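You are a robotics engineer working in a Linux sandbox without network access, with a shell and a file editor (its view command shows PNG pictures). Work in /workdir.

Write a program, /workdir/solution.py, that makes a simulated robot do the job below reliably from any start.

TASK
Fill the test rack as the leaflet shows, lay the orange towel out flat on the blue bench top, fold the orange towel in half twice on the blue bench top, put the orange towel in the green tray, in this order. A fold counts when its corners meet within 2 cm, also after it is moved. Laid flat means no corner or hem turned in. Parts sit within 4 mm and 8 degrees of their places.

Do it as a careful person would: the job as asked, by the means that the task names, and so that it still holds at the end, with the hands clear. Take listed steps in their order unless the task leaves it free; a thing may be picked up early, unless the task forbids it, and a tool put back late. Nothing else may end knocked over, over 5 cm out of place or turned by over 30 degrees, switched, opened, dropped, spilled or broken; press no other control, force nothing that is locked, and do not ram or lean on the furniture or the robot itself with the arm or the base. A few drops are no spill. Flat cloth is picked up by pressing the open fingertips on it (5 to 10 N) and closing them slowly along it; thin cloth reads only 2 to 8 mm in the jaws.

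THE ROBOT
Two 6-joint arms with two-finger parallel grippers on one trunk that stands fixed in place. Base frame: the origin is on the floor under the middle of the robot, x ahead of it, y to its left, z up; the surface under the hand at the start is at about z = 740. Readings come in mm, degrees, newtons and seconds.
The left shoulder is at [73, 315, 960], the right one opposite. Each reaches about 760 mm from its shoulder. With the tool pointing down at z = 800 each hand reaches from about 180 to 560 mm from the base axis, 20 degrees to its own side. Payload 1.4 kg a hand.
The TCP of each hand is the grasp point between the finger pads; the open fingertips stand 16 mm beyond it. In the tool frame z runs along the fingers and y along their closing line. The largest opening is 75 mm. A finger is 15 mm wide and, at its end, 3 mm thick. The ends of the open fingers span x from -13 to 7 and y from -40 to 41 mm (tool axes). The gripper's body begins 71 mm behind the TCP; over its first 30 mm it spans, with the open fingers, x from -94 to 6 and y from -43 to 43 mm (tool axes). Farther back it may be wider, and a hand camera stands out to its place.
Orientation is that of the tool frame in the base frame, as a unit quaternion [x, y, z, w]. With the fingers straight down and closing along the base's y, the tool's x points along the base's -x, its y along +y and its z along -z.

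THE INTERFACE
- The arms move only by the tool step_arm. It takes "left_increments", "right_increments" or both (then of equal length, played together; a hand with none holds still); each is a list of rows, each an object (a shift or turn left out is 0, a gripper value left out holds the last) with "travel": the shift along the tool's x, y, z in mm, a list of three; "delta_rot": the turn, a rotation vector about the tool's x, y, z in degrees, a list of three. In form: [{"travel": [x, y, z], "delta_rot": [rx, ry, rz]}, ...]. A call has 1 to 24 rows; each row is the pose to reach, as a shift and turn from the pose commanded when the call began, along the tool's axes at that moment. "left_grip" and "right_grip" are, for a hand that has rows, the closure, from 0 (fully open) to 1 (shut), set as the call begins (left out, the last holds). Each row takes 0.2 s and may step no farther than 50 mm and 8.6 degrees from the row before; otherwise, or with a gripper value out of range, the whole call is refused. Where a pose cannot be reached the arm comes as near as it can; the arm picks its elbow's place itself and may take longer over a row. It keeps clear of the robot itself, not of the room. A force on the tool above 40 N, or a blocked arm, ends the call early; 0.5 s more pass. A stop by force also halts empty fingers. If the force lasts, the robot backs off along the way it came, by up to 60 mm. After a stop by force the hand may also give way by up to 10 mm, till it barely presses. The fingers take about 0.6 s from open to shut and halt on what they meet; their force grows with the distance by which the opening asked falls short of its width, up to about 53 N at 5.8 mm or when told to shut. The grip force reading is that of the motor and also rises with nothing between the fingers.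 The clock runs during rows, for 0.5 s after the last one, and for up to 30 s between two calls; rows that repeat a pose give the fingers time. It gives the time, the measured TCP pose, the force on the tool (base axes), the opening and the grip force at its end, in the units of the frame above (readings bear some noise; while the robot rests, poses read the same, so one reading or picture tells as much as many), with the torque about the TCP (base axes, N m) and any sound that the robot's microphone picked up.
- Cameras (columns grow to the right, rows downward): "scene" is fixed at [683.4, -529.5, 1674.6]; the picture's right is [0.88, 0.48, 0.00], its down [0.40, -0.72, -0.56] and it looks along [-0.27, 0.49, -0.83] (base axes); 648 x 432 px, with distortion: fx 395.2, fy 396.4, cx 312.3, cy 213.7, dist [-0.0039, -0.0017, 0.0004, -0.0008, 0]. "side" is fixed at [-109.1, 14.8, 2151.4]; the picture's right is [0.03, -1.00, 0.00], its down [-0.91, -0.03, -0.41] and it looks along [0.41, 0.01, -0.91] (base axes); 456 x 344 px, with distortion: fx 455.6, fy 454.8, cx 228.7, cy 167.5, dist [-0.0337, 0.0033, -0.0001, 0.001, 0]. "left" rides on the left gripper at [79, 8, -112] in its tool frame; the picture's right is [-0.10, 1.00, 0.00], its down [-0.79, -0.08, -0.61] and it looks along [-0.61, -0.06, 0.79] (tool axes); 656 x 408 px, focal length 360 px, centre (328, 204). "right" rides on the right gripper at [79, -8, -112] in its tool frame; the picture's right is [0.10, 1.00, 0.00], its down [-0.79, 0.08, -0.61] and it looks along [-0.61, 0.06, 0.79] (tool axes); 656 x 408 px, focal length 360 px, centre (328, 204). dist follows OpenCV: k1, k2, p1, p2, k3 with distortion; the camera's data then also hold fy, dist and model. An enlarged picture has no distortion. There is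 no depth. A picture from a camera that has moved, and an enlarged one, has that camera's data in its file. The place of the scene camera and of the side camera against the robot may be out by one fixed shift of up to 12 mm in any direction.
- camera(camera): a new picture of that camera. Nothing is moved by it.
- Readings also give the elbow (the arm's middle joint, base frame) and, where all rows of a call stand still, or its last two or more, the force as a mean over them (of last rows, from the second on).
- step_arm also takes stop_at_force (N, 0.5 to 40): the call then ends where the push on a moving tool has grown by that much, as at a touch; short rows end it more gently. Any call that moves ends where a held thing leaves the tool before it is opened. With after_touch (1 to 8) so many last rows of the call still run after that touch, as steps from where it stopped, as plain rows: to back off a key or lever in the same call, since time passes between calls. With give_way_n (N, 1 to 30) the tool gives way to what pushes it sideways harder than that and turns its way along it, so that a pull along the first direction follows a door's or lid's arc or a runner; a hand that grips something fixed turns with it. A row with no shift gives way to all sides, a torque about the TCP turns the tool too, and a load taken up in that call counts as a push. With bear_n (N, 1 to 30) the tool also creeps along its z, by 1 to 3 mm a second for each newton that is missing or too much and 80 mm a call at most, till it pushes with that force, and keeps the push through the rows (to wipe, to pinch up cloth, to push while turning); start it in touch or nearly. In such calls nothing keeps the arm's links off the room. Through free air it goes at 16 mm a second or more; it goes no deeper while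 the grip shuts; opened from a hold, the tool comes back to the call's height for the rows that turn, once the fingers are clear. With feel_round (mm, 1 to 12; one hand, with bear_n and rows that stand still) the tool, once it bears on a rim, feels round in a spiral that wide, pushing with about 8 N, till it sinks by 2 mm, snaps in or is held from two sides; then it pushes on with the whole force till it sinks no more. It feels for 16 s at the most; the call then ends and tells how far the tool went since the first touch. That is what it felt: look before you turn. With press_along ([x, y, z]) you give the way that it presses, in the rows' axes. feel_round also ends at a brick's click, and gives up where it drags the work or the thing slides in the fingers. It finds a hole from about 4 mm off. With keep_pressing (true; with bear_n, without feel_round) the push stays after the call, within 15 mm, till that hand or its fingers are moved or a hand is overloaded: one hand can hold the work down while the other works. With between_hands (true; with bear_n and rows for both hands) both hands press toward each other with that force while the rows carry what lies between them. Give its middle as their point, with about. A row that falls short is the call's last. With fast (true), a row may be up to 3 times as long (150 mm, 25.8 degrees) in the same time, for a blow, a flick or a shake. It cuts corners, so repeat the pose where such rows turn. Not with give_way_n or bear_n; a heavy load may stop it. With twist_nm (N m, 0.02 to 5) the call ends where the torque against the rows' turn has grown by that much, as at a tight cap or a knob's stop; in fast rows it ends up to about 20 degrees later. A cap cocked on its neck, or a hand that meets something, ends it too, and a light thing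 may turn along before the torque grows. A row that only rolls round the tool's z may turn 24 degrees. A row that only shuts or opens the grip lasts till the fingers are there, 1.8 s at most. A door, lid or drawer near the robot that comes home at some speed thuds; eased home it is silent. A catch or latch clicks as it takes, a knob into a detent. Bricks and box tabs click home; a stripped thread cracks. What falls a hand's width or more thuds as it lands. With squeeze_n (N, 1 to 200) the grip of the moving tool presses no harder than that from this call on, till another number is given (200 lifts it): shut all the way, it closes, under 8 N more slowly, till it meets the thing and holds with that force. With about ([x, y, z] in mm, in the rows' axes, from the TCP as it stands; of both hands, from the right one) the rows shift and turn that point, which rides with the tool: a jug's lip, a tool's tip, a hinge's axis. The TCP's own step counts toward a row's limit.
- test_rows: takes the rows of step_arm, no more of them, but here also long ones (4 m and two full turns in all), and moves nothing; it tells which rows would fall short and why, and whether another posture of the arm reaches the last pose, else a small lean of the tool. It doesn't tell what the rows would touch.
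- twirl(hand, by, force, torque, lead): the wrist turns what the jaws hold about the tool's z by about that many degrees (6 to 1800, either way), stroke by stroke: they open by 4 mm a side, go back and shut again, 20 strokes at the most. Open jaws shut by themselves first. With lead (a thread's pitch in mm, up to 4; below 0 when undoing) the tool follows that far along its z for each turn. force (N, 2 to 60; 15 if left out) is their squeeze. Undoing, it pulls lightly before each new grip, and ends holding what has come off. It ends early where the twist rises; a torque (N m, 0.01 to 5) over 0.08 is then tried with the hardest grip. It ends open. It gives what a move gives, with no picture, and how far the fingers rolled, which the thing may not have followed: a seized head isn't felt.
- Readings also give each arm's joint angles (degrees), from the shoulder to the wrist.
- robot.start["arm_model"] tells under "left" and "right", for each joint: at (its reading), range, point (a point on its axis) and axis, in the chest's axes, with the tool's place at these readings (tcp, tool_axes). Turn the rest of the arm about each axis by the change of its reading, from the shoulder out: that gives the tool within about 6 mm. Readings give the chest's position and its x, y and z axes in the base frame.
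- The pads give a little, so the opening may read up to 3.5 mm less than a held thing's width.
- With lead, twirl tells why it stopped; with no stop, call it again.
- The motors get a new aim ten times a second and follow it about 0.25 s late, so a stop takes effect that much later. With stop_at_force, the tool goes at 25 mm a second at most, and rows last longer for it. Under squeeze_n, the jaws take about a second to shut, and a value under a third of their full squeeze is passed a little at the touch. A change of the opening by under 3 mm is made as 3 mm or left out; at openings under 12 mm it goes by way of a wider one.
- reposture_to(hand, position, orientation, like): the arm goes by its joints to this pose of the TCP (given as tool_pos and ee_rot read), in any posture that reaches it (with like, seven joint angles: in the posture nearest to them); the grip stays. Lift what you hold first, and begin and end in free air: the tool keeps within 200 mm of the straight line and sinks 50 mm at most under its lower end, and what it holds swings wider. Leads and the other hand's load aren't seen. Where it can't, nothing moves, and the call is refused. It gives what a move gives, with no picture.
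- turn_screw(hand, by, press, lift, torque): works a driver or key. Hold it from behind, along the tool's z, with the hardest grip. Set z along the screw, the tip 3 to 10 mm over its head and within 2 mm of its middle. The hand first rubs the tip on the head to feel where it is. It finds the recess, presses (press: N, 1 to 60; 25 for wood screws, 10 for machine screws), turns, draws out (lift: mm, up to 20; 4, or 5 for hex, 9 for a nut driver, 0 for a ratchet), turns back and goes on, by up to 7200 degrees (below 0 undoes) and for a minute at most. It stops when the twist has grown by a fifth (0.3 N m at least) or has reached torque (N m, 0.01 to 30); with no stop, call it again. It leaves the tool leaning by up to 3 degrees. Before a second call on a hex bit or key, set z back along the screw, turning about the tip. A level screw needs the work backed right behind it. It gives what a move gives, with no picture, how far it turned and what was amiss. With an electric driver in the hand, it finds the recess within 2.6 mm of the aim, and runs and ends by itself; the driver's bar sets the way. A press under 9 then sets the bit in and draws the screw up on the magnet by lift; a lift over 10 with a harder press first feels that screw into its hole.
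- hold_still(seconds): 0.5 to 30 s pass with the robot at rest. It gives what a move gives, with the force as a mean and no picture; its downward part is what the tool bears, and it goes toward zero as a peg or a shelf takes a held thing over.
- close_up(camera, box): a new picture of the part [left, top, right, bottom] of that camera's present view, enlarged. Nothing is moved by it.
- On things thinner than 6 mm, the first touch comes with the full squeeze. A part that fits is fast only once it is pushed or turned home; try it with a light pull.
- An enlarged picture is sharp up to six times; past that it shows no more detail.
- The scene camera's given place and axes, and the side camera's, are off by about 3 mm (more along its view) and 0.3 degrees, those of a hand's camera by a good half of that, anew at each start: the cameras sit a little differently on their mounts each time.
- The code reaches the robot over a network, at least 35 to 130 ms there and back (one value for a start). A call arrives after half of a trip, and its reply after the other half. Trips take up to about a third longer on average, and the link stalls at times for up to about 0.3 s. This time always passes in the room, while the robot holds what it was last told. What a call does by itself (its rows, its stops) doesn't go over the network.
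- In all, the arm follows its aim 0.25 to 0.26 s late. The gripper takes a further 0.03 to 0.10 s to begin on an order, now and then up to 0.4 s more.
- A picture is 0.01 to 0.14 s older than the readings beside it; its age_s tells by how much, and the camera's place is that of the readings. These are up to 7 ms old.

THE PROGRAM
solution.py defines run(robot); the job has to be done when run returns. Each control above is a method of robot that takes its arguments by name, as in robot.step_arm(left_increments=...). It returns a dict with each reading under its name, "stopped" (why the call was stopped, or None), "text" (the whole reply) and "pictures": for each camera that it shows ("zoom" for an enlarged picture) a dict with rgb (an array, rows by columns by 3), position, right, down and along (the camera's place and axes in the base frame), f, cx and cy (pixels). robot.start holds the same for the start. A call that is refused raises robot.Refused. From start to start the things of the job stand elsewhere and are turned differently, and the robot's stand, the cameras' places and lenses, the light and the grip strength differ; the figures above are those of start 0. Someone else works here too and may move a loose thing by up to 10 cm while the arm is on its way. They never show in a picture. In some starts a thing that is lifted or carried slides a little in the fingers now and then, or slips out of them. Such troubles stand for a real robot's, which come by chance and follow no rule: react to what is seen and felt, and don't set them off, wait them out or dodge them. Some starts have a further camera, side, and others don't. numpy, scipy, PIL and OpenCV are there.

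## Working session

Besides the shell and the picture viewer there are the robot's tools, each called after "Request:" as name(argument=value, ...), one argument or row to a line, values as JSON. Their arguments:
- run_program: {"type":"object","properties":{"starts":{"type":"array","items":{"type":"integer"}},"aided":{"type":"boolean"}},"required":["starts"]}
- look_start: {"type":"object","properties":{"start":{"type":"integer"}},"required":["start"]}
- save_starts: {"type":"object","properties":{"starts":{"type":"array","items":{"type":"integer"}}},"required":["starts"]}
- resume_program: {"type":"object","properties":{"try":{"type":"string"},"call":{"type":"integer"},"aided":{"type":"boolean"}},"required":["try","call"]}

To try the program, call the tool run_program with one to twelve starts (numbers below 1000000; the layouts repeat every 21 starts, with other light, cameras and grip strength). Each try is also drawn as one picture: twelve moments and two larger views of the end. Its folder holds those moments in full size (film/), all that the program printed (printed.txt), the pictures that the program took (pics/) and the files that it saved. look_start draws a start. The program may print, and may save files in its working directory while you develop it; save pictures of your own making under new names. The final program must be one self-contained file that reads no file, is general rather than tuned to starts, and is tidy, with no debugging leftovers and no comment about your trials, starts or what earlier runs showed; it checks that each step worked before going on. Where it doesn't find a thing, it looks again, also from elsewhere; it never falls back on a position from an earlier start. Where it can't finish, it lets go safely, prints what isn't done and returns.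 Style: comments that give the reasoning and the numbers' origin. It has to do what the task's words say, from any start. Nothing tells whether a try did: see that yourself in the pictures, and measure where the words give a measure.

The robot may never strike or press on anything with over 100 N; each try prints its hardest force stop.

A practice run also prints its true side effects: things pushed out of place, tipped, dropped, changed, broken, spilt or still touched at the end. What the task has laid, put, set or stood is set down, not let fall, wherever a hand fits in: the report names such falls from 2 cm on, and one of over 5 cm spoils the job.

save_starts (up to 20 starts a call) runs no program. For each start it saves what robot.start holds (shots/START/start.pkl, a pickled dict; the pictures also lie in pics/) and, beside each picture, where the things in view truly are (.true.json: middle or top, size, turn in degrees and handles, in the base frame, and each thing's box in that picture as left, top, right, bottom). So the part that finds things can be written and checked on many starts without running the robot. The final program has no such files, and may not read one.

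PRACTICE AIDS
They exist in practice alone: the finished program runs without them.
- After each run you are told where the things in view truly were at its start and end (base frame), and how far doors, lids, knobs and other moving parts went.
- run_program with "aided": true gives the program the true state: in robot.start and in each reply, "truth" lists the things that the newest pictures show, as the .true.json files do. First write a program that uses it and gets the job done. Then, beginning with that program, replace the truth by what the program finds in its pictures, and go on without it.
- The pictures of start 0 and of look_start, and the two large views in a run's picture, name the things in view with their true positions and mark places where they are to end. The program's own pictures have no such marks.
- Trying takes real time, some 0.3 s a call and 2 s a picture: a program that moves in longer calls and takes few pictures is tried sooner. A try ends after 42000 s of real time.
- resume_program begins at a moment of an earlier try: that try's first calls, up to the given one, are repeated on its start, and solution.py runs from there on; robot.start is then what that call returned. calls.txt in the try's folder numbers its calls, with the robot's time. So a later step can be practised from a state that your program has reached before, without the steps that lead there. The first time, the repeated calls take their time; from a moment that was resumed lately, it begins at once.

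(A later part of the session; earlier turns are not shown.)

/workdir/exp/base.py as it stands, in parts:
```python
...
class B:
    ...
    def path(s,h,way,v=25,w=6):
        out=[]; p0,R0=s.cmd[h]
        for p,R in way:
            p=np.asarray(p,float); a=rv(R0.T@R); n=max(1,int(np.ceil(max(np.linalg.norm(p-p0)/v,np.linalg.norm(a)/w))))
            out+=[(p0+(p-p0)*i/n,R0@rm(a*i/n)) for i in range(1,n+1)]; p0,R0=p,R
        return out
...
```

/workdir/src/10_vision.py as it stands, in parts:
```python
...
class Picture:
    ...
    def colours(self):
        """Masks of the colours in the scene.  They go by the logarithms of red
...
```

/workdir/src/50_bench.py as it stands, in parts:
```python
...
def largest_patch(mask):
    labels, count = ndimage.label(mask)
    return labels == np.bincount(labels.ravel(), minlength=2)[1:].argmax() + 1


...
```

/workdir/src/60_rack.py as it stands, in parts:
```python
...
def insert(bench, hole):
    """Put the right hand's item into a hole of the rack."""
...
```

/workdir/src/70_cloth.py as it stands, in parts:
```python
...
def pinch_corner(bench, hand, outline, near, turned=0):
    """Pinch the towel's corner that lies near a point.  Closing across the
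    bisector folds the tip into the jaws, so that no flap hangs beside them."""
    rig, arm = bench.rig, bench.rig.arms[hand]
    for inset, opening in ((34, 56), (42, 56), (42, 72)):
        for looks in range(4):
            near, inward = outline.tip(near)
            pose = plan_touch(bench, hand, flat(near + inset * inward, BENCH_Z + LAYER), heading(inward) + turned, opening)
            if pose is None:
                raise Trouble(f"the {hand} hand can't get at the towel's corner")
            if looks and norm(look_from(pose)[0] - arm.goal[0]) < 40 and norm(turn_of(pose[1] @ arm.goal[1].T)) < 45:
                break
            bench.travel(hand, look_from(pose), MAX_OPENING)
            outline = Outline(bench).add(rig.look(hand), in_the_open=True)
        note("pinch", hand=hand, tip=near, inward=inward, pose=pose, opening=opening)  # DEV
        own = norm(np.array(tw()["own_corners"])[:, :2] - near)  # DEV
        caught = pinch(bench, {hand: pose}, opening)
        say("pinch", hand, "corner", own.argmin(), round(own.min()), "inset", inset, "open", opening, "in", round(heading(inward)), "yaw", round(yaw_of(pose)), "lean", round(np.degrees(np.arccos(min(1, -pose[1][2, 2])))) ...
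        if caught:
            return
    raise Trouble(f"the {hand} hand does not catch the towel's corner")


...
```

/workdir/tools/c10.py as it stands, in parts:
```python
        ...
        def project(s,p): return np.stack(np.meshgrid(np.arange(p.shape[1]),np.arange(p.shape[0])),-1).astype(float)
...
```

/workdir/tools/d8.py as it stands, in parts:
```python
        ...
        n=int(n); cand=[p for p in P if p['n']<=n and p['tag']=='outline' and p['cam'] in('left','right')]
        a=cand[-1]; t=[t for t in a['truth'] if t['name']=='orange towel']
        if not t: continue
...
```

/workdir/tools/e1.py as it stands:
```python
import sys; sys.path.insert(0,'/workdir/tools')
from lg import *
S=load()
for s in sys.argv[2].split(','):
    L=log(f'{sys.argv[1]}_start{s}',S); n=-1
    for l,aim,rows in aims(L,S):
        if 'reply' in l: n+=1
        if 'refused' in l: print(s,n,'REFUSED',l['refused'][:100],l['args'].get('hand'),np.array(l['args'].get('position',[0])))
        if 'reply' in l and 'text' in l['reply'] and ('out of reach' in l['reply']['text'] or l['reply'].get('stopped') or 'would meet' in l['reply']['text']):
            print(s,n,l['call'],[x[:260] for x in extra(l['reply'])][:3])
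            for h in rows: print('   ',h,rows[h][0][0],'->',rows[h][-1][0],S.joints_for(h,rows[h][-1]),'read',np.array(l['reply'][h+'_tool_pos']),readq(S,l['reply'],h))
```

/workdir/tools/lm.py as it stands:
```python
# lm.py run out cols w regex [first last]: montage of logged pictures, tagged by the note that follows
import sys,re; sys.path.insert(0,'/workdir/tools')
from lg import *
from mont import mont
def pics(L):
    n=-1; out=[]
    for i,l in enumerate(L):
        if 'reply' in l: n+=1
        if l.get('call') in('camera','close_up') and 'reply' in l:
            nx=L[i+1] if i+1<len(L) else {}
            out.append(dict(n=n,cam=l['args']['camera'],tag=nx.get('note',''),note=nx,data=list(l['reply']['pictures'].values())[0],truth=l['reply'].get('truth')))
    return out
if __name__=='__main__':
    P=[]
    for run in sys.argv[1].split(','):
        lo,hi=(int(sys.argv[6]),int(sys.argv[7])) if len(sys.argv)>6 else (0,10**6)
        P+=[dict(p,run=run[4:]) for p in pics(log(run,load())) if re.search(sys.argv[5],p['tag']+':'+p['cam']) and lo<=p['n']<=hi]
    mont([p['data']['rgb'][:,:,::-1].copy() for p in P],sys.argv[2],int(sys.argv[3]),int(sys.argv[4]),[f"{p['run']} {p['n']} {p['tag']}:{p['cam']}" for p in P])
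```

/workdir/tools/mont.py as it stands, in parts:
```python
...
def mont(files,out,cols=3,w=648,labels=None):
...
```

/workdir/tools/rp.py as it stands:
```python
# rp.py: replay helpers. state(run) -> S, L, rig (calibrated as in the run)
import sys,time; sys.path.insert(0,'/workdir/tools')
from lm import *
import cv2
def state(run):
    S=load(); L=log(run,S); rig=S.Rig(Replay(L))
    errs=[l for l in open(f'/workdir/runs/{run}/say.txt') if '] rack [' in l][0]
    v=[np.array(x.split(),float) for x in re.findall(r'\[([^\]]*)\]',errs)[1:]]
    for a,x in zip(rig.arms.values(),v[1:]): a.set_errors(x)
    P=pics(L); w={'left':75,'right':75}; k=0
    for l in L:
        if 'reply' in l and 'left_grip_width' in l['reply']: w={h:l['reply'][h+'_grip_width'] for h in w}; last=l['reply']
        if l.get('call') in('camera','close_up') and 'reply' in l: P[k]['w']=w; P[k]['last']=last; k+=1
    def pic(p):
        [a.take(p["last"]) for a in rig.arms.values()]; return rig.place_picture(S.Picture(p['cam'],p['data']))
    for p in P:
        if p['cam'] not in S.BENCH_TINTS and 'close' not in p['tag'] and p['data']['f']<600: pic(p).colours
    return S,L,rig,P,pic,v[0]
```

View /workdir/v/p.png

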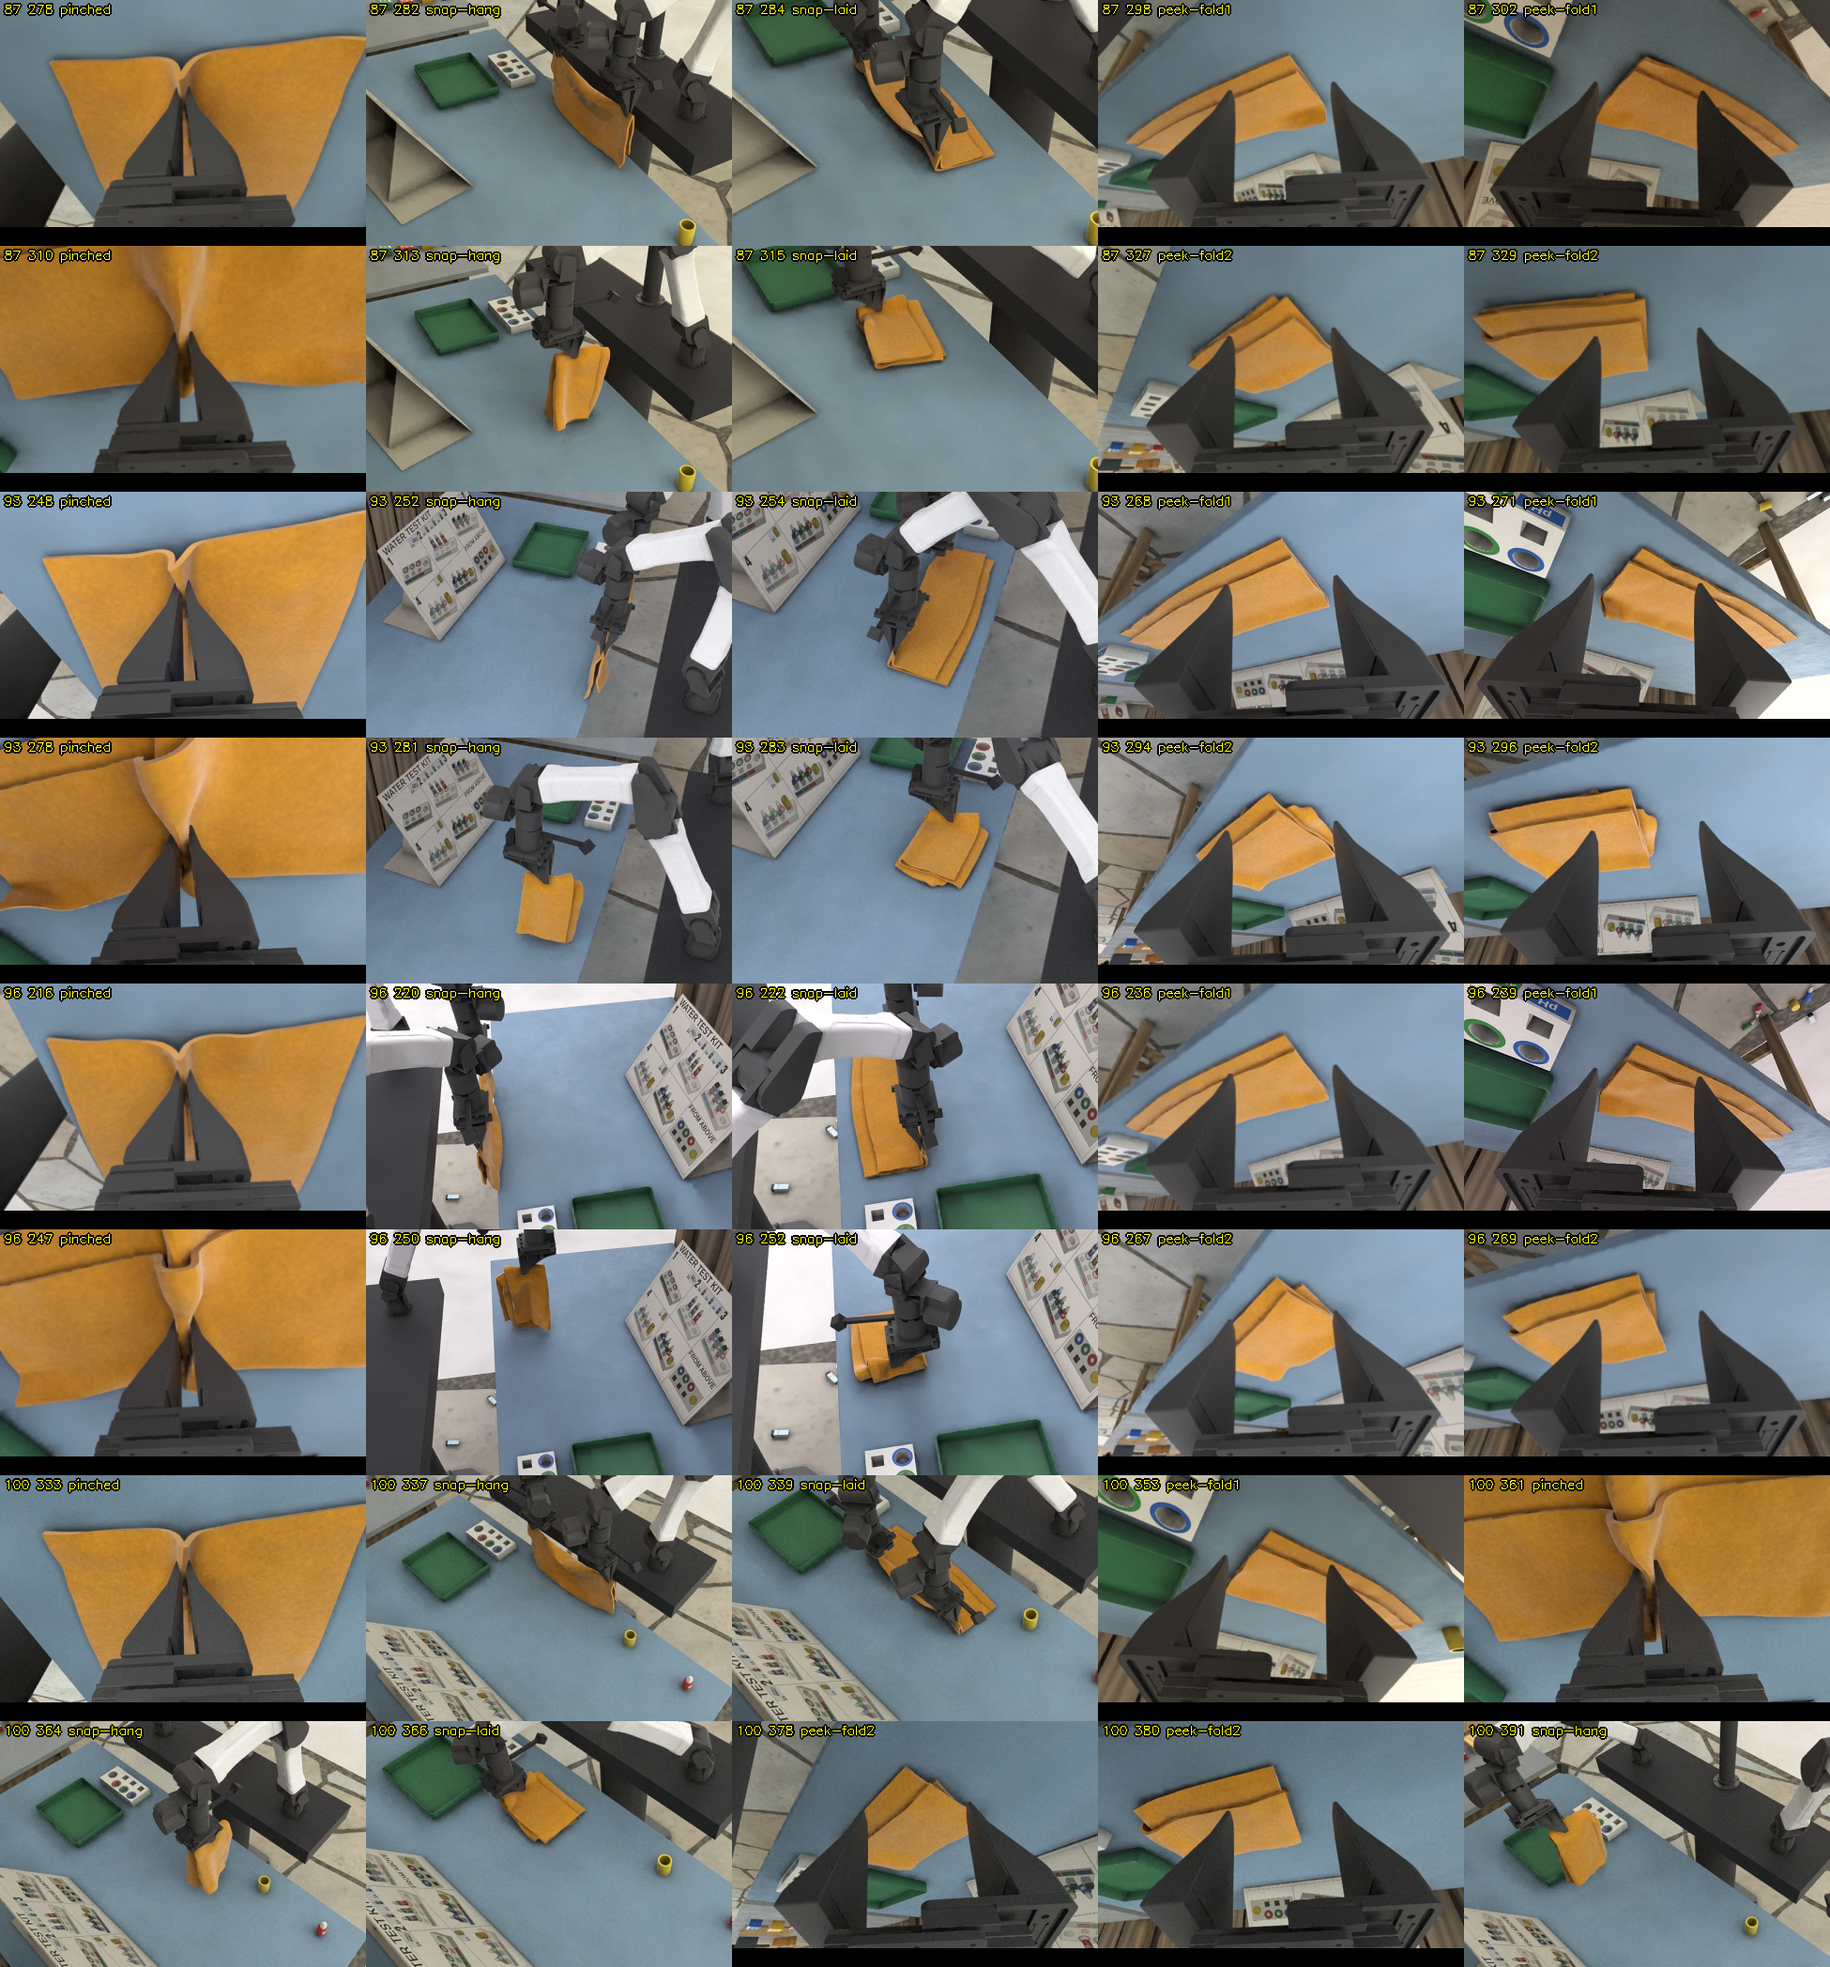

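```bash
cd /workdir; cat > tools/e2.py <<'EOF'
# e2.py run starts tagregex lo cols w [hi]: crops round the towel with the true corners
import sys; sys.path.insert(0,'/workdir/tools')
from rp import *
ims=[];lab=[]
for s in sys.argv[2].split(','):
    s,*r=s.split(':'); lo,hi=(list(map(int,r))+[10**6])[:2] if r else (0,10**6)
    run=sys.argv[1]+'_start'+s; S,L,rig,P,pic,_=state(run)
    for p in P:
        if not(lo<=p['n']<=hi and re.search(sys.argv[3],p['tag']+':'+p['cam'])): continue
        t=[t for t in p['truth'] or [] if t['name']=='orange towel']; q=pic(p)
        m=S.largest_patch(q.colours['orange']>0); ys,xs=np.nonzero(m)
        if not len(ys): continue
        c=np.array([xs.min()+xs.max(),ys.min()+ys.max()])/2; h=max(np.ptp(xs),np.ptp(ys))*.6+8; k=200/h
        im=cv2.warpAffine(q.rgb[:,:,::-1],np.array([[k,0,200-k*c[0]],[0,k,200-k*c[1]]]),(400,400),flags=cv2.INTER_CUBIC)
        for i,x in enumerate(q.project(np.array(t[0]['own_corners'])) if t else []):
            xy=tuple(np.int32((x-c)*k+200).tolist()); cv2.circle(im,xy,2,(255,0,255),-1); cv2.putText(im,str(i),xy,0,.5,(255,255,255))
        ims.append(im); lab.append(f"{s} {p['n']} {p['tag']}")
mont(ims,'v/p.png',int(sys.argv[4]),int(sys.argv[5]),lab)
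EOF
python3 tools/e2.py 016 87:305,93:274,96:242,100:356 'snap-(hang|laid)|peek-tray' 6 320
```

```text
(no output)
```

View /workdir/v/p.png

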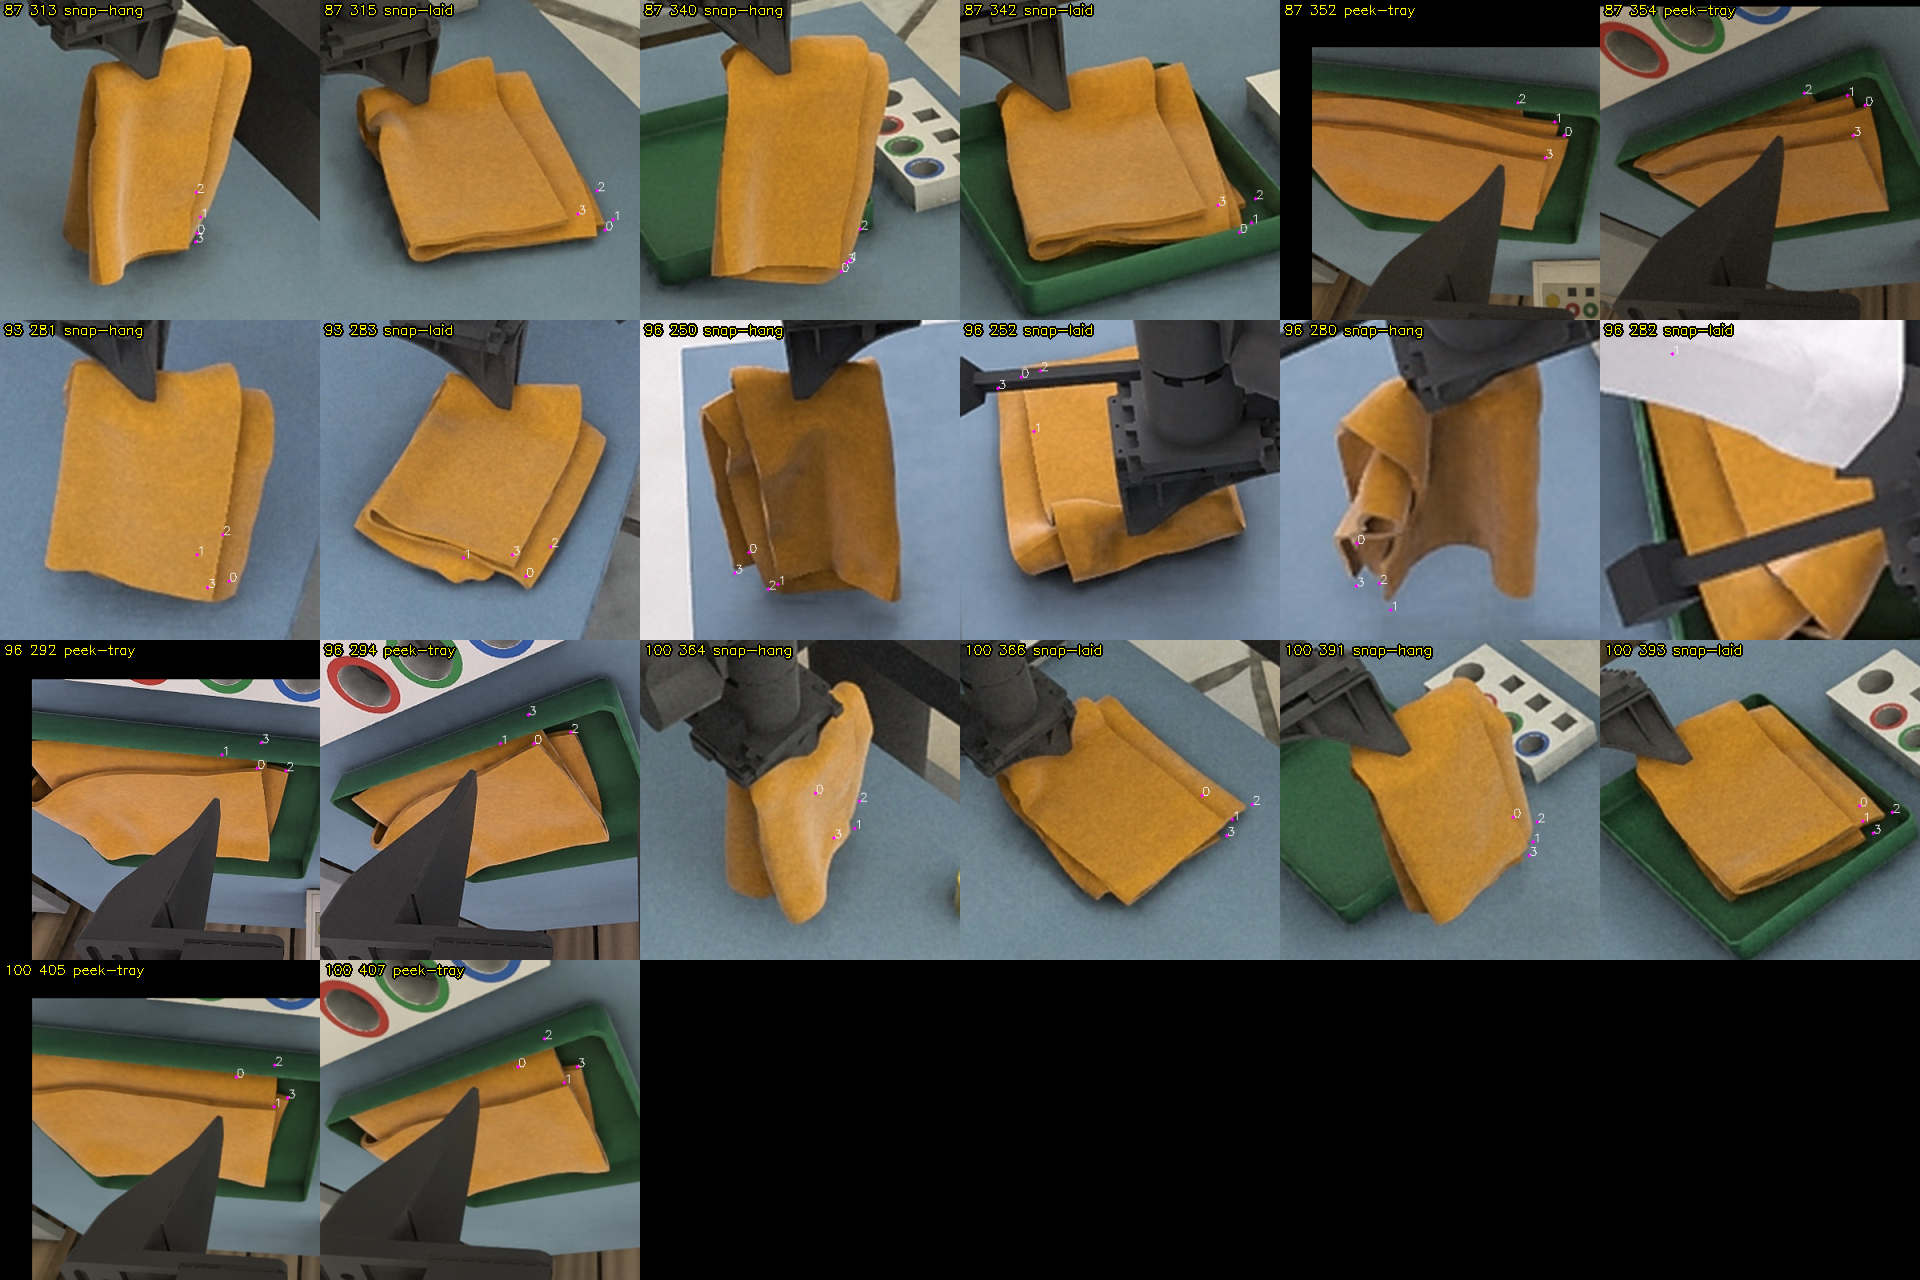

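```bash
cd /workdir; for s in 63 64 65 67 68 69 70 73 76 77 80; do if grep -q FOLD1 runs/015_start$s/say.txt; then echo "== $s"; awk '/FOLD1/{n++} /OPEN/{n=0} n>=1' runs/015_start$s/say.txt | grep -E 'FOLD|TRANS|snap|closed' | cut -c1-170; fi; done; sed -n '/^def fold/,/^def towel/p' exp/t3.py
```

```text
== 68
[460 928s] FOLD1 mid 56
[467 950s]   closed [('left', 4.2, 51.5), ('right', 4.2, 47.0)]
[469 951s] snap took [[316, 243, 744], [301, -151, 743], [527, -163, 744], [545, 228, 743]] 0.87 w [4.2, 4.2] wall 4518
[471 954s] snap hang [[495, 234, 786], [478, -154, 781], [519, -162, 746], [508, 231, 754]] 0.21 w [4.0, 4.2] wall 4548
[473 958s] snap laid [[437, 234, 743], [433, -163, 743], [495, -165, 744], [496, 234, 743]] 0.58 w [4.0, 4.2] wall 4591
[484 980s] snap fold1 [[438, 234, 743], [433, -163, 743], [495, -165, 744], [496, 234, 743]] 0.6 w [75.0, 75.0] wall 4646
[484 980s] FOLD2 end 72 0
[488 992s]   closed [('left', 9.2, 42.6)]
[490 994s] snap took [[439, 215, 757], [445, -133, 743], [507, -132, 744], [477, 241, 767]] 0.54 w [8.8, 75.0] wall 4723
[492 999s] snap laid [[441, -50, 761], [445, -133, 743], [507, -132, 744], [476, -24, 777]] 0.31 w [8.8, 75.0] wall 4764
[502 1014s] snap fold2 [[443, -110, 761], [446, -128, 743], [506, -128, 743], [497, -139, 755]] 0.32 w [74.8, 75.0] wall 4811
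[502 1014s] TRANSFER side 56
[507 1030s]   closed [('right', 8.2, 39.9)]
[509 1032s] snap took [[460, -106, 774], [463, -125, 743], [524, -106, 743], [514, -112, 749]] 0.27 w [74.8, 8.0] wall 4938
[512 1038s] snap hang [[393, -343, 788], [490, -404, 747], [466, -430, 985], [421, -419, 962]] 0.13 w [74.8, 8.0] wall 5022
[514 1043s] snap laid [[391, -345, 743], [490, -406, 747], [627, -425, 789], [556, -418, 774]] 0.29 w [74.8, 7.8] wall 5155
[519 1054s] snap tray [[391, -345, 743], [490, -406, 747], [630, -426, 779], [557, -420, 753]] 0.32 w [74.8, 74.5] wall 5221
== 70
[375 710s] FOLD1 hem 56
[381 732s]   closed [('left', 4.8, 34.0), ('right', 4.0, 49.8)]
[383 734s] snap took [[600, 268, 759], [562, -101, 759], [346, -107, 746], [357, 283, 752]] 0.87 w [4.8, 4.0] wall 3134
[385 738s] snap laid [[397, 284, 766], [373, -91, 773], [342, -104, 745], [356, 282, 753]] 0.45 w [4.8, 4.0] wall 3190
[397 761s] snap fold1 [[324, 282, 744], [322, -98, 752], [344, -105, 744], [355, 286, 748]] 0.51 w [74.8, 75.0] wall 3253
[397 761s] FOLD2 mid 72 25
[401 775s]   closed [('right', 8.2, 48.1)]
[403 777s] snap took [[310, 247, 743], [307, -59, 752], [329, -70, 745], [340, 254, 747]] 0.43 w [74.8, 8.0] wall 3330
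[405 780s] snap hang [[415, 244, 773], [438, 184, 768], [445, 221, 759], [442, 241, 763]] 0.1 w [74.8, 8.0] wall 3367
[408 787s] snap laid [[389, 183, 747], [432, 111, 743], [420, 186, 743], [416, 196, 751]] 0.24 w [74.8, 7.8] wall 3443
[418 806s] snap fold2 [[390, 189, 747], [431, 112, 743], [421, 190, 743], [418, 200, 750]] 0.26 w [74.8, 75.0] wall 3499
[418 806s] TRANSFER ends 72
[422 820s]   closed [('right', 11.2, 49.9)]
[424 822s] snap took [[410, 177, 768], [436, 132, 742], [435, 174, 749], [433, 181, 755]] 0.2 w [74.8, 10.8] wall 3572
[427 829s] snap hang [[522, -370, 1026], [532, -370, 974], [540, -380, 1002], [543, -373, 1012]] 0.12 w [74.8, 10.0] wall 3641
[430 836s] snap laid [[529, -203, 814], [523, -197, 763], [537, -212, 784], [544, -205, 795]] 0.22 w [74.8, 10.0] wall 3713
[434 844s] snap tray [[520, -163, 778], [491, -184, 747], [525, -181, 747], [540, -174, 776]] 0.26 w [74.8, 75.0] wall 3744
== 77
[392 796s] FOLD1 mid 56
[399 820s]   closed [('left', 3.9, 53.3), ('right', 3.9, 53.3)]
[401 822s] snap took [[323, 340, 746], [302, -51, 743], [534, -70, 743], [554, 327, 743]] 0.89 w [3.9, 3.9] wall 3387
[403 825s] snap hang [[504, 330, 785], [492, -58, 765], [544, -65, 743], [529, 332, 753]] 0.19 w [3.9, 3.9] wall 3406
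[405 829s] snap laid [[449, 333, 743], [455, -63, 743], [508, -67, 743], [501, 332, 743]] 0.56 w [3.9, 3.9] wall 3441
[417 853s] snap fold1 [[449, 333, 743], [456, -63, 743], [509, -67, 743], [501, 332, 743]] 0.57 w [74.9, 74.9] wall 3497
[417 853s] FOLD2 end 56 25
[421 864s]   closed [('left', 9.6, 34.3)]
[423 866s] snap took [[446, 309, 759], [467, -40, 743], [520, -38, 743], [490, 327, 761]] 0.52 w [6.5, 74.9] wall 3552
[426 872s] snap laid [[450, 7, 773], [467, -40, 743], [520, -38, 743], [494, 23, 775]] 0.28 w [6.5, 74.9] wall 3599
[436 888s] snap fold2 [[464, -23, 774], [467, -40, 743], [520, -38, 743], [507, -50, 754]] 0.29 w [74.9, 74.9] wall 3651
[436 888s] TRANSFER side 72
[440 908s]   closed [('right', 0.0, 20.5)]
[445 919s]   closed [('right', 9.6, 41.1)]
[447 921s] snap took [[508, 6, 793], [520, -10, 744], [568, -3, 743], [542, -5, 754]] 0.27 w [74.9, 9.1] wall 3884
[450 927s] snap hang [[477, -275, 1001], [503, -38, 745], [577, -80, 743], [512, -277, 940]] 0.28 w [74.9, 9.1] wall 3939
[452 932s] snap laid [[606, -278, 816], [502, -37, 745], [577, -80, 743], [620, -299, 757]] 0.33 w [74.9, 9.1] wall 4014
[457 943s] snap tray [[619, -301, 786], [502, -37, 745], [577, -80, 743], [624, -319, 749]] 0.35 w [74.9, 74.6] wall 4064
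def fold1(bench, r, sides, kind):
    u, v = r[1].T[:2]; yaw = heading(u); op = 56; say('FOLD1', kind, op)
    if kind == 'mid':
        take(bench, {h: (flat(r[0] + s * (sides[1] / 2 - 22) * v, BENCH_Z + 5), yaw - 90 * s) for h, s in SIDE.items()}, op, 'f1')
        way = -X; middle = DEV['place'] - 50 * X; L = 138 - op / 2; gap = sides[1] - 44
        hang(bench, abreast(middle, gap + 8, 15, 90), way, L + 5); draw_out(bench, abreast(middle, gap + 8, 15, 90), way, L + 25)
    else:
        d = sides[0] / 2 - 18
        take(bench, {h: (flat(r[0] + s * (sides[1] / 2 - 30) * v + d * u, BENCH_Z + 5), yaw - 90 * s) for h, s in SIDE.items()}, op, 'f1')
        st = {h: bench.rig.arms[h].goal for h in SIDE}; e = -sides[0] / 2 + op / 2 + (18 + op / 2) - 4
        ends = {h: held_at(r[0] + s * (sides[1] / 2 - 27) * v + e * u, 22, yaw - 90 * s) for h, s in SIDE.items()}
        arc(bench, st, ends, 0.75 * (d - e) / 2)
    let_go(bench, list(SIDE))
def fold2(bench, r, sides, kind, open_side):
    u, v = r[1].T[:2]; yaw = heading(u); op = R.choice([56, 72]); off = R.choice([0, 25]); say('FOLD2', kind, op, off)
    if kind == 'mid':
        h = 'right'; take(bench, {h: (flat(r[0] + off * open_side * u, BENCH_Z + 10), yaw)}, op, 'f2')
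        ends = {h: held_at(DEV['place'] - 60 * Y, 25, 0)}; L = 200 - op / 2
        hang(bench, ends, -Y, L + 10); draw_out(bench, ends, -Y, L + 25)
    else:
        h = 'left'; d = sides[1] / 2 - op / 2 + 8
        take(bench, {h: (flat(r[0] + d * v + off * open_side * u, BENCH_Z + 10), yaw)}, op, 'f2')
        e = -sides[1] / 2 + op / 2 + (op - 8) - 6
        arc(bench, {h: bench.rig.arms[h].goal}, {h: held_at(r[0] + e * v + off * open_side * u, 32, yaw)}, 0.75 * (d - e) / 2)
    let_go(bench, [h])
def transfer(bench, r, sides, open_x, open_y):
    u, v = r[1].T[:2]; yaw = heading(u); kind = R.choice(['spine', 'ends', 'corners', 'side']); op = R.choice([56, 72]); h = 'right'
    tray = flat(bench.tray.mean(0)); say('TRANSFER', kind, op)
    local, closing, way = {'spine': ([0, -open_y * (sides[1] / 2 - 25)], 0, -open_y * Y), 'ends': ([0, open_y * (sides[1] / 2 - 28)], 0, open_y * Y),
        'corners': ([open_x * (sides[0] / 2 - op / 2 - 10), open_y * (sides[1] / 2 - 28)], 90, open_y * Y), 'side': ([open_x * (sides[0] / 2 - 25), 0], 90, open_x * X)}[kind]
    local = flat(local, 0); take(bench, {h: (flat(placed(r, local), BENCH_Z + 18), yaw + closing)}, op, 'tr')
    L = abs(way[:2]) @ sides - 25; ends = {h: held_at(tray + local, 45, closing)}
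    DEV['mid'] = tray + [0, 100, 60]
    g = bench.rig.arms[h].goal; carry(bench, {h: shifted(g, (L + 90) * UP - 0.5 * L * way)}, free=False)
    hi = at_height(ends[h][0] - (L - 5) * way, BENCH_Z + L + 110); carry(bench, {h: (hi, ends[h][1])}, free=False); snap('hang')
    carry(bench, {h: (at_height(hi, BENCH_Z + L + 25), ends[h][1])}, ends, step=20, free=False); snap('laid')
    let_go(bench, [h]); bench.park(h); snap('tray'); c = corners(); say('INTRAY', np.int32([norm(c[a] - c[b]) for a, b in ((0, 1), (2, 3), (1, 2), (3, 0), (0, 2), (1, 3))]))
def late(): return time.time() - DEV['t0'] > DEV['limit']
def spread(bench, place):
    o = see_towel(bench, list(SIDE)); way = 0 * X; laid = 0
    for go in range(7):
        try:
            hem = open_hem(o, way) if laid < 3 else None
            if hem:
                pair, way = hem; say('REFINE', way); laid += 1
                for h in SIDE: pinch_corner(bench, h, o, pair[h], 180 * (way[0] > 0))
            else:
                say('OPEN'); laid = 0; open_up(bench, place, o); way = -X
            lay_flat(bench, place, way)
        except Exception as t:
            say('TROUBLE', t if isinstance(t, Trouble) else traceback.format_exc()[-600:]); put_down(bench, place)
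        o, r, sides = look_all(bench, 'flat')
        if true_flat()[1] and laid: keep('flat'); return r, sides
        if late(): return
def towel(bench):
```

```bash
cd /workdir
python3 tools/d7.py 016 85,87,93,96,97,100,92 snap-flat 0.5 1.1; for s in 85 93; do echo == $s; awk '/OPEN/{n++} n>=1' runs/016_start$s/say.txt | grep -E 'OPEN|REFINE|hem |pinch |snap|lay' | cut -c1-170 | head -60; done
```

```text
== 85
[78 150s] OPEN left
[84 164s] pinch left corner 3 36 inset 34 open 56 in -61 yaw -41 lean 32 w 5.4 True
[87 171s] snap hang [[493, -69, 1018], [476, -183, 821], [505, -78, 912], [476, -105, 1187]] 0.15 w [5.1, 75.0] wall 586
[90 181s] snap laid [[474, 222, 747], [522, -57, 744], [434, 163, 743], [462, 239, 901]] 0.44 w [5.1, 75.0] wall 688
[99 200s] pinch right corner 1 4 inset 34 open 56 in 114 yaw 134 lean 0 w 3.7 True
[109 217s] snap hang [[382, 148, 801], [332, -136, 976], [348, 33, 838], [354, 310, 986]] 0.19 w [4.8, 3.7] wall 1005
[111 222s] snap laid [[457, 152, 743], [573, -128, 743], [495, 26, 743], [616, 302, 763]] 0.44 w [4.8, 3.7] wall 1089
[122 241s] pinch right corner 2 17 inset 34 open 56 in 14 yaw 14 lean 16 w 4.2 True
[124 247s] lay 280
[125 247s] snap hang [[715, 211, 804], [700, -139, 813], [651, -131, 980], [686, 200, 996]] 0.21 w [4.6, 3.9] wall 1606
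[128 255s] snap laid [[590, 249, 746], [600, -146, 747], [364, -129, 786], [391, 199, 767]] 0.75 w [4.8, 3.9] wall 1707
[142 282s] snap flat [[590, 249, 746], [605, -146, 748], [341, -130, 726], [410, 236, 743]] 0.9 w [74.8, 74.5] wall 1795
[142 282s]   hem [580. 250.] [ 604. -150.] -6 0 6
[142 282s] REFINE [1. 0. 0.]
[148 297s] pinch left corner 0 10 inset 34 open 56 in -127 yaw 53 lean 8 w 5.1 True
[154 313s] pinch right corner 1 9 inset 34 open 56 in 135 yaw -45 lean 32 w 3.4 True
[158 321s] lay 338
[159 321s] snap hang [[342, 234, 1008], [332, -138, 1017], [338, -121, 785], [273, 255, 818]] 0.19 w [4.8, 3.4] wall 2266
[161 326s] snap laid [[626, 234, 764], [614, -137, 783], [362, -131, 743], [437, 219, 743]] 0.8 w [4.8, 3.2] wall 2315
[174 351s] snap flat [[644, 244, 749], [634, -145, 743], [362, -131, 743], [437, 219, 743]] 0.95 w [75.0, 75.0] wall 2378
[174 351s]   hem [646. 240.] [ 630. -144.] 11 0 26
[174 351s] REFINE [1. 0. 0.]
[180 367s] pinch left corner 0 8 inset 34 open 56 in -143 yaw 37 lean 16 w 4.4 True
[187 388s] pinch right corner 1 5 inset 34 open 56 in 135 yaw -35 lean 32 w 55.8 False
[194 407s] pinch right corner 1 3 inset 42 open 56 in 146 yaw -34 lean 32 w 56.4 False
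[200 421s] pinch right corner 1 7 inset 42 open 72 in 143 yaw -37 lean 32 w 4.1 True
[204 430s] lay 331
[205 430s] snap hang [[338, 232, 1036], [342, -139, 990], [352, -136, 849], [286, 227, 821]] 0.16 w [4.4, 4.1] wall 2982
[207 435s] snap laid [[623, 230, 802], [629, -141, 759], [478, -135, 743], [404, 227, 750]] 0.68 w [4.4, 4.1] wall 3058
[221 466s] snap flat [[632, 242, 744], [638, -140, 743], [478, -136, 743], [404, 227, 750]] 0.8 w [75.0, 74.6] wall 3138
[221 466s] OPEN right
[227 482s] pinch right corner 2 30 inset 34 open 56 in 52 yaw 52 lean 0 w 3.9 True
[229 487s] snap hang [[529, 196, 815], [448, 168, 1027], [480, 90, 1168], [481, 131, 874]] 0.11 w [75.0, 3.9] wall 3249
[232 497s] snap laid [[512, 61, 746], [427, -210, 743], [445, -258, 896], [433, -81, 743]] 0.35 w [75.0, 3.9] wall 3333
[251 533s] pinch left corner 0 6 inset 34 open 56 in -113 yaw -113 lean 8 w 4.2 True
[261 549s] snap hang [[335, 313, 1018], [355, -17, 826], [353, -177, 972], [337, 162, 811]] 0.19 w [4.1, 3.7] wall 3818
[263 554s] snap laid [[589, 308, 789], [478, -22, 745], [583, -172, 748], [453, 167, 750]] 0.49 w [4.1, 3.7] wall 3872
[275 575s] pinch left corner 3 3 inset 34 open 56 in -20 yaw -20 lean 0 w 3.7 True
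[279 584s] lay 332
[280 584s] snap hang [[715, 235, 811], [693, -157, 819], [668, -147, 965], [660, 224, 1007]] 0.13 w [3.6, 3.7] wall 4187
[283 592s] snap laid [[600, 237, 746], [592, -160, 743], [361, -150, 761], [388, 223, 796]] 0.79 w [3.6, 3.7] wall 4305
[296 617s] snap flat [[600, 237, 746], [592, -160, 743], [336, -141, 715], [360, 235, 745]] 0.89 w [75.0, 75.0] wall 4387
== 93
[85 167s] OPEN left
[90 179s] pinch left corner 3 33 inset 34 open 56 in -37 yaw -37 lean 0 w 4.0 True
[93 185s] snap hang [[485, -60, 997], [426, -168, 822], [394, -73, 910], [440, -72, 1165]] 0.13 w [3.6, 75.0] wall 628
[96 195s] snap laid [[404, 212, 743], [403, -35, 745], [378, 111, 751], [397, 263, 874]] 0.25 w [3.6, 75.0] wall 705
[105 211s] pinch right corner 1 2 inset 34 open 56 in 54 yaw 54 lean 8 w 3.4 True
[115 228s] snap hang [[301, 206, 792], [285, -104, 1006], [294, 79, 818], [312, 384, 966]] 0.18 w [3.6, 3.3] wall 931
[117 232s] snap laid [[370, 206, 743], [540, -100, 778], [382, 70, 743], [573, 377, 755]] 0.55 w [3.6, 3.2] wall 969
[128 251s] pinch right corner 2 2 inset 34 open 56 in 7 yaw 7 lean 16 w 4.4 True
[130 257s] lay 283
[131 257s] snap hang [[647, 269, 792], [628, -82, 816], [593, -74, 1002], [626, 271, 979]] 0.18 w [3.5, 4.3] wall 1409
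[134 264s] snap laid [[572, 293, 749], [522, -71, 745], [321, -69, 802], [309, 256, 760]] 0.78 w [3.4, 4.3] wall 1534
[147 290s] snap flat [[572, 293, 749], [522, -71, 745], [310, -89, 743], [305, 284, 743]] 0.89 w [75.0, 74.7] wall 1616
[147 290s]   hem [298. 282.] [312. -92.] 21 26 38
[147 290s] REFINE [-1. -0. -0.]
[153 304s] pinch left corner 3 3 inset 34 open 56 in -49 yaw -49 lean 0 w 4.1 True
[158 317s] pinch right corner 2 3 inset 34 open 56 in 43 yaw 43 lean 0 w 4.5 True
[162 327s] lay 328
[163 327s] snap hang [[646, 250, 776], [638, -106, 825], [595, -93, 1001], [603, 259, 1002]] 0.16 w [3.9, 4.4] wall 1996
[166 334s] snap laid [[578, 271, 748], [529, -115, 745], [322, -90, 799], [322, 260, 789]] 0.8 w [3.9, 4.4] wall 2136
[177 352s] snap flat [[579, 270, 748], [529, -115, 745], [297, -109, 743], [307, 278, 743]] 0.94 w [75.0, 60.0] wall 2203
[177 352s]   hem [302. 274.] [ 290. -110.] 11 33 29
[177 352s] REFINE [-1. -0. -0.]
[184 369s] pinch left corner 3 4 inset 34 open 56 in -48 yaw -48 lean 0 w 4.0 True
[189 381s] pinch right corner 2 2 inset 34 open 56 in 39 yaw 39 lean 0 w 4.3 True
[193 391s] lay 329
[194 391s] snap hang [[668, 259, 801], [674, -115, 835], [600, -101, 1001], [604, 257, 1006]] 0.16 w [4.0, 4.3] wall 2471
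[197 398s] snap laid [[575, 267, 748], [553, -129, 745], [328, -99, 798], [326, 259, 791]] 0.8 w [3.9, 4.3] wall 2546
[208 417s] snap flat [[575, 267, 748], [554, -129, 745], [288, -92, 747], [305, 273, 743]] 0.92 w [74.8, 59.7] wall 2598
[208 417s]   hem [570. 270.] [ 552. -126.] -1 1 2
[208 417s] REFINE [1. 0. 0.]
[213 429s] pinch left corner 0 5 inset 34 open 56 in -132 yaw 48 lean 8 w 5.2 True
[218 443s] pinch right corner 1 1 inset 34 open 56 in 133 yaw -47 lean 24 w 3.3 True
[222 452s] lay 331
[223 452s] snap hang [[264, 284, 1029], [270, -95, 996], [217, -105, 806], [222, 272, 811]] 0.2 w [5.1, 3.2] wall 2868
[225 457s] snap laid [[565, 278, 803], [553, -90, 746], [319, -105, 743], [338, 293, 743]] 0.84 w [5.0, 3.2] wall 2956
[238 482s] snap flat [[603, 275, 750], [592, -110, 744], [318, -105, 743], [336, 293, 743]] 0.98 w [75.0, 75.0] wall 3034
[241 489s] hem left [333. 291.] [600.5 270.5] spot [454.8 256. ] true [[603, 275, 750], [592, -110, 744], [318, -105, 743], [336, 293, 743]]
[244 497s] hem right [ 315.5 -102.5] [ 590.5 -106.5] spot [443.4 -80. ] true [[603, 275, 750], [592, -110, 744], [318, -105, 743], [336, 293, 743]]
[250 506s] snap took [[591, 282, 750], [576, -115, 744], [344, -105, 744], [361, 290, 743]] 0.9 w [4.0, 3.9] wall 3153
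[252 510s] snap hang [[318, 290, 753], [292, -102, 746], [273, -104, 779], [285, 283, 781]] 0.19 w [4.0, 3.9] wall 3195
[254 513s] snap laid [[348, 289, 743], [343, -106, 743], [365, -111, 751], [373, 286, 750]] 0.49 w [3.9, 3.9] wall 3241
[266 536s] snap fold1 [[347, 288, 743], [342, -106, 743], [365, -111, 751], [371, 285, 750]] 0.51 w [74.7, 55.7] wall 3310
[279 569s] snap took [[353, 268, 743], [343, -93, 743], [361, -81, 749], [377, 263, 750]] 0.45 w [8.4, 74.7] wall 3442
[281 573s] snap hang [[350, 291, 758], [382, 263, 743], [365, 257, 766], [361, 312, 770]] 0.08 w [8.2, 74.7] wall 3477
[283 578s] snap laid [[354, 170, 743], [404, 167, 743], [344, 133, 743], [367, 167, 760]] 0.26 w [8.2, 74.7] wall 3533
[291 590s] snap fold2 [[354, 170, 743], [404, 167, 743], [344, 133, 743], [367, 167, 761]] 0.28 w [74.7, 74.7] wall 3573
```

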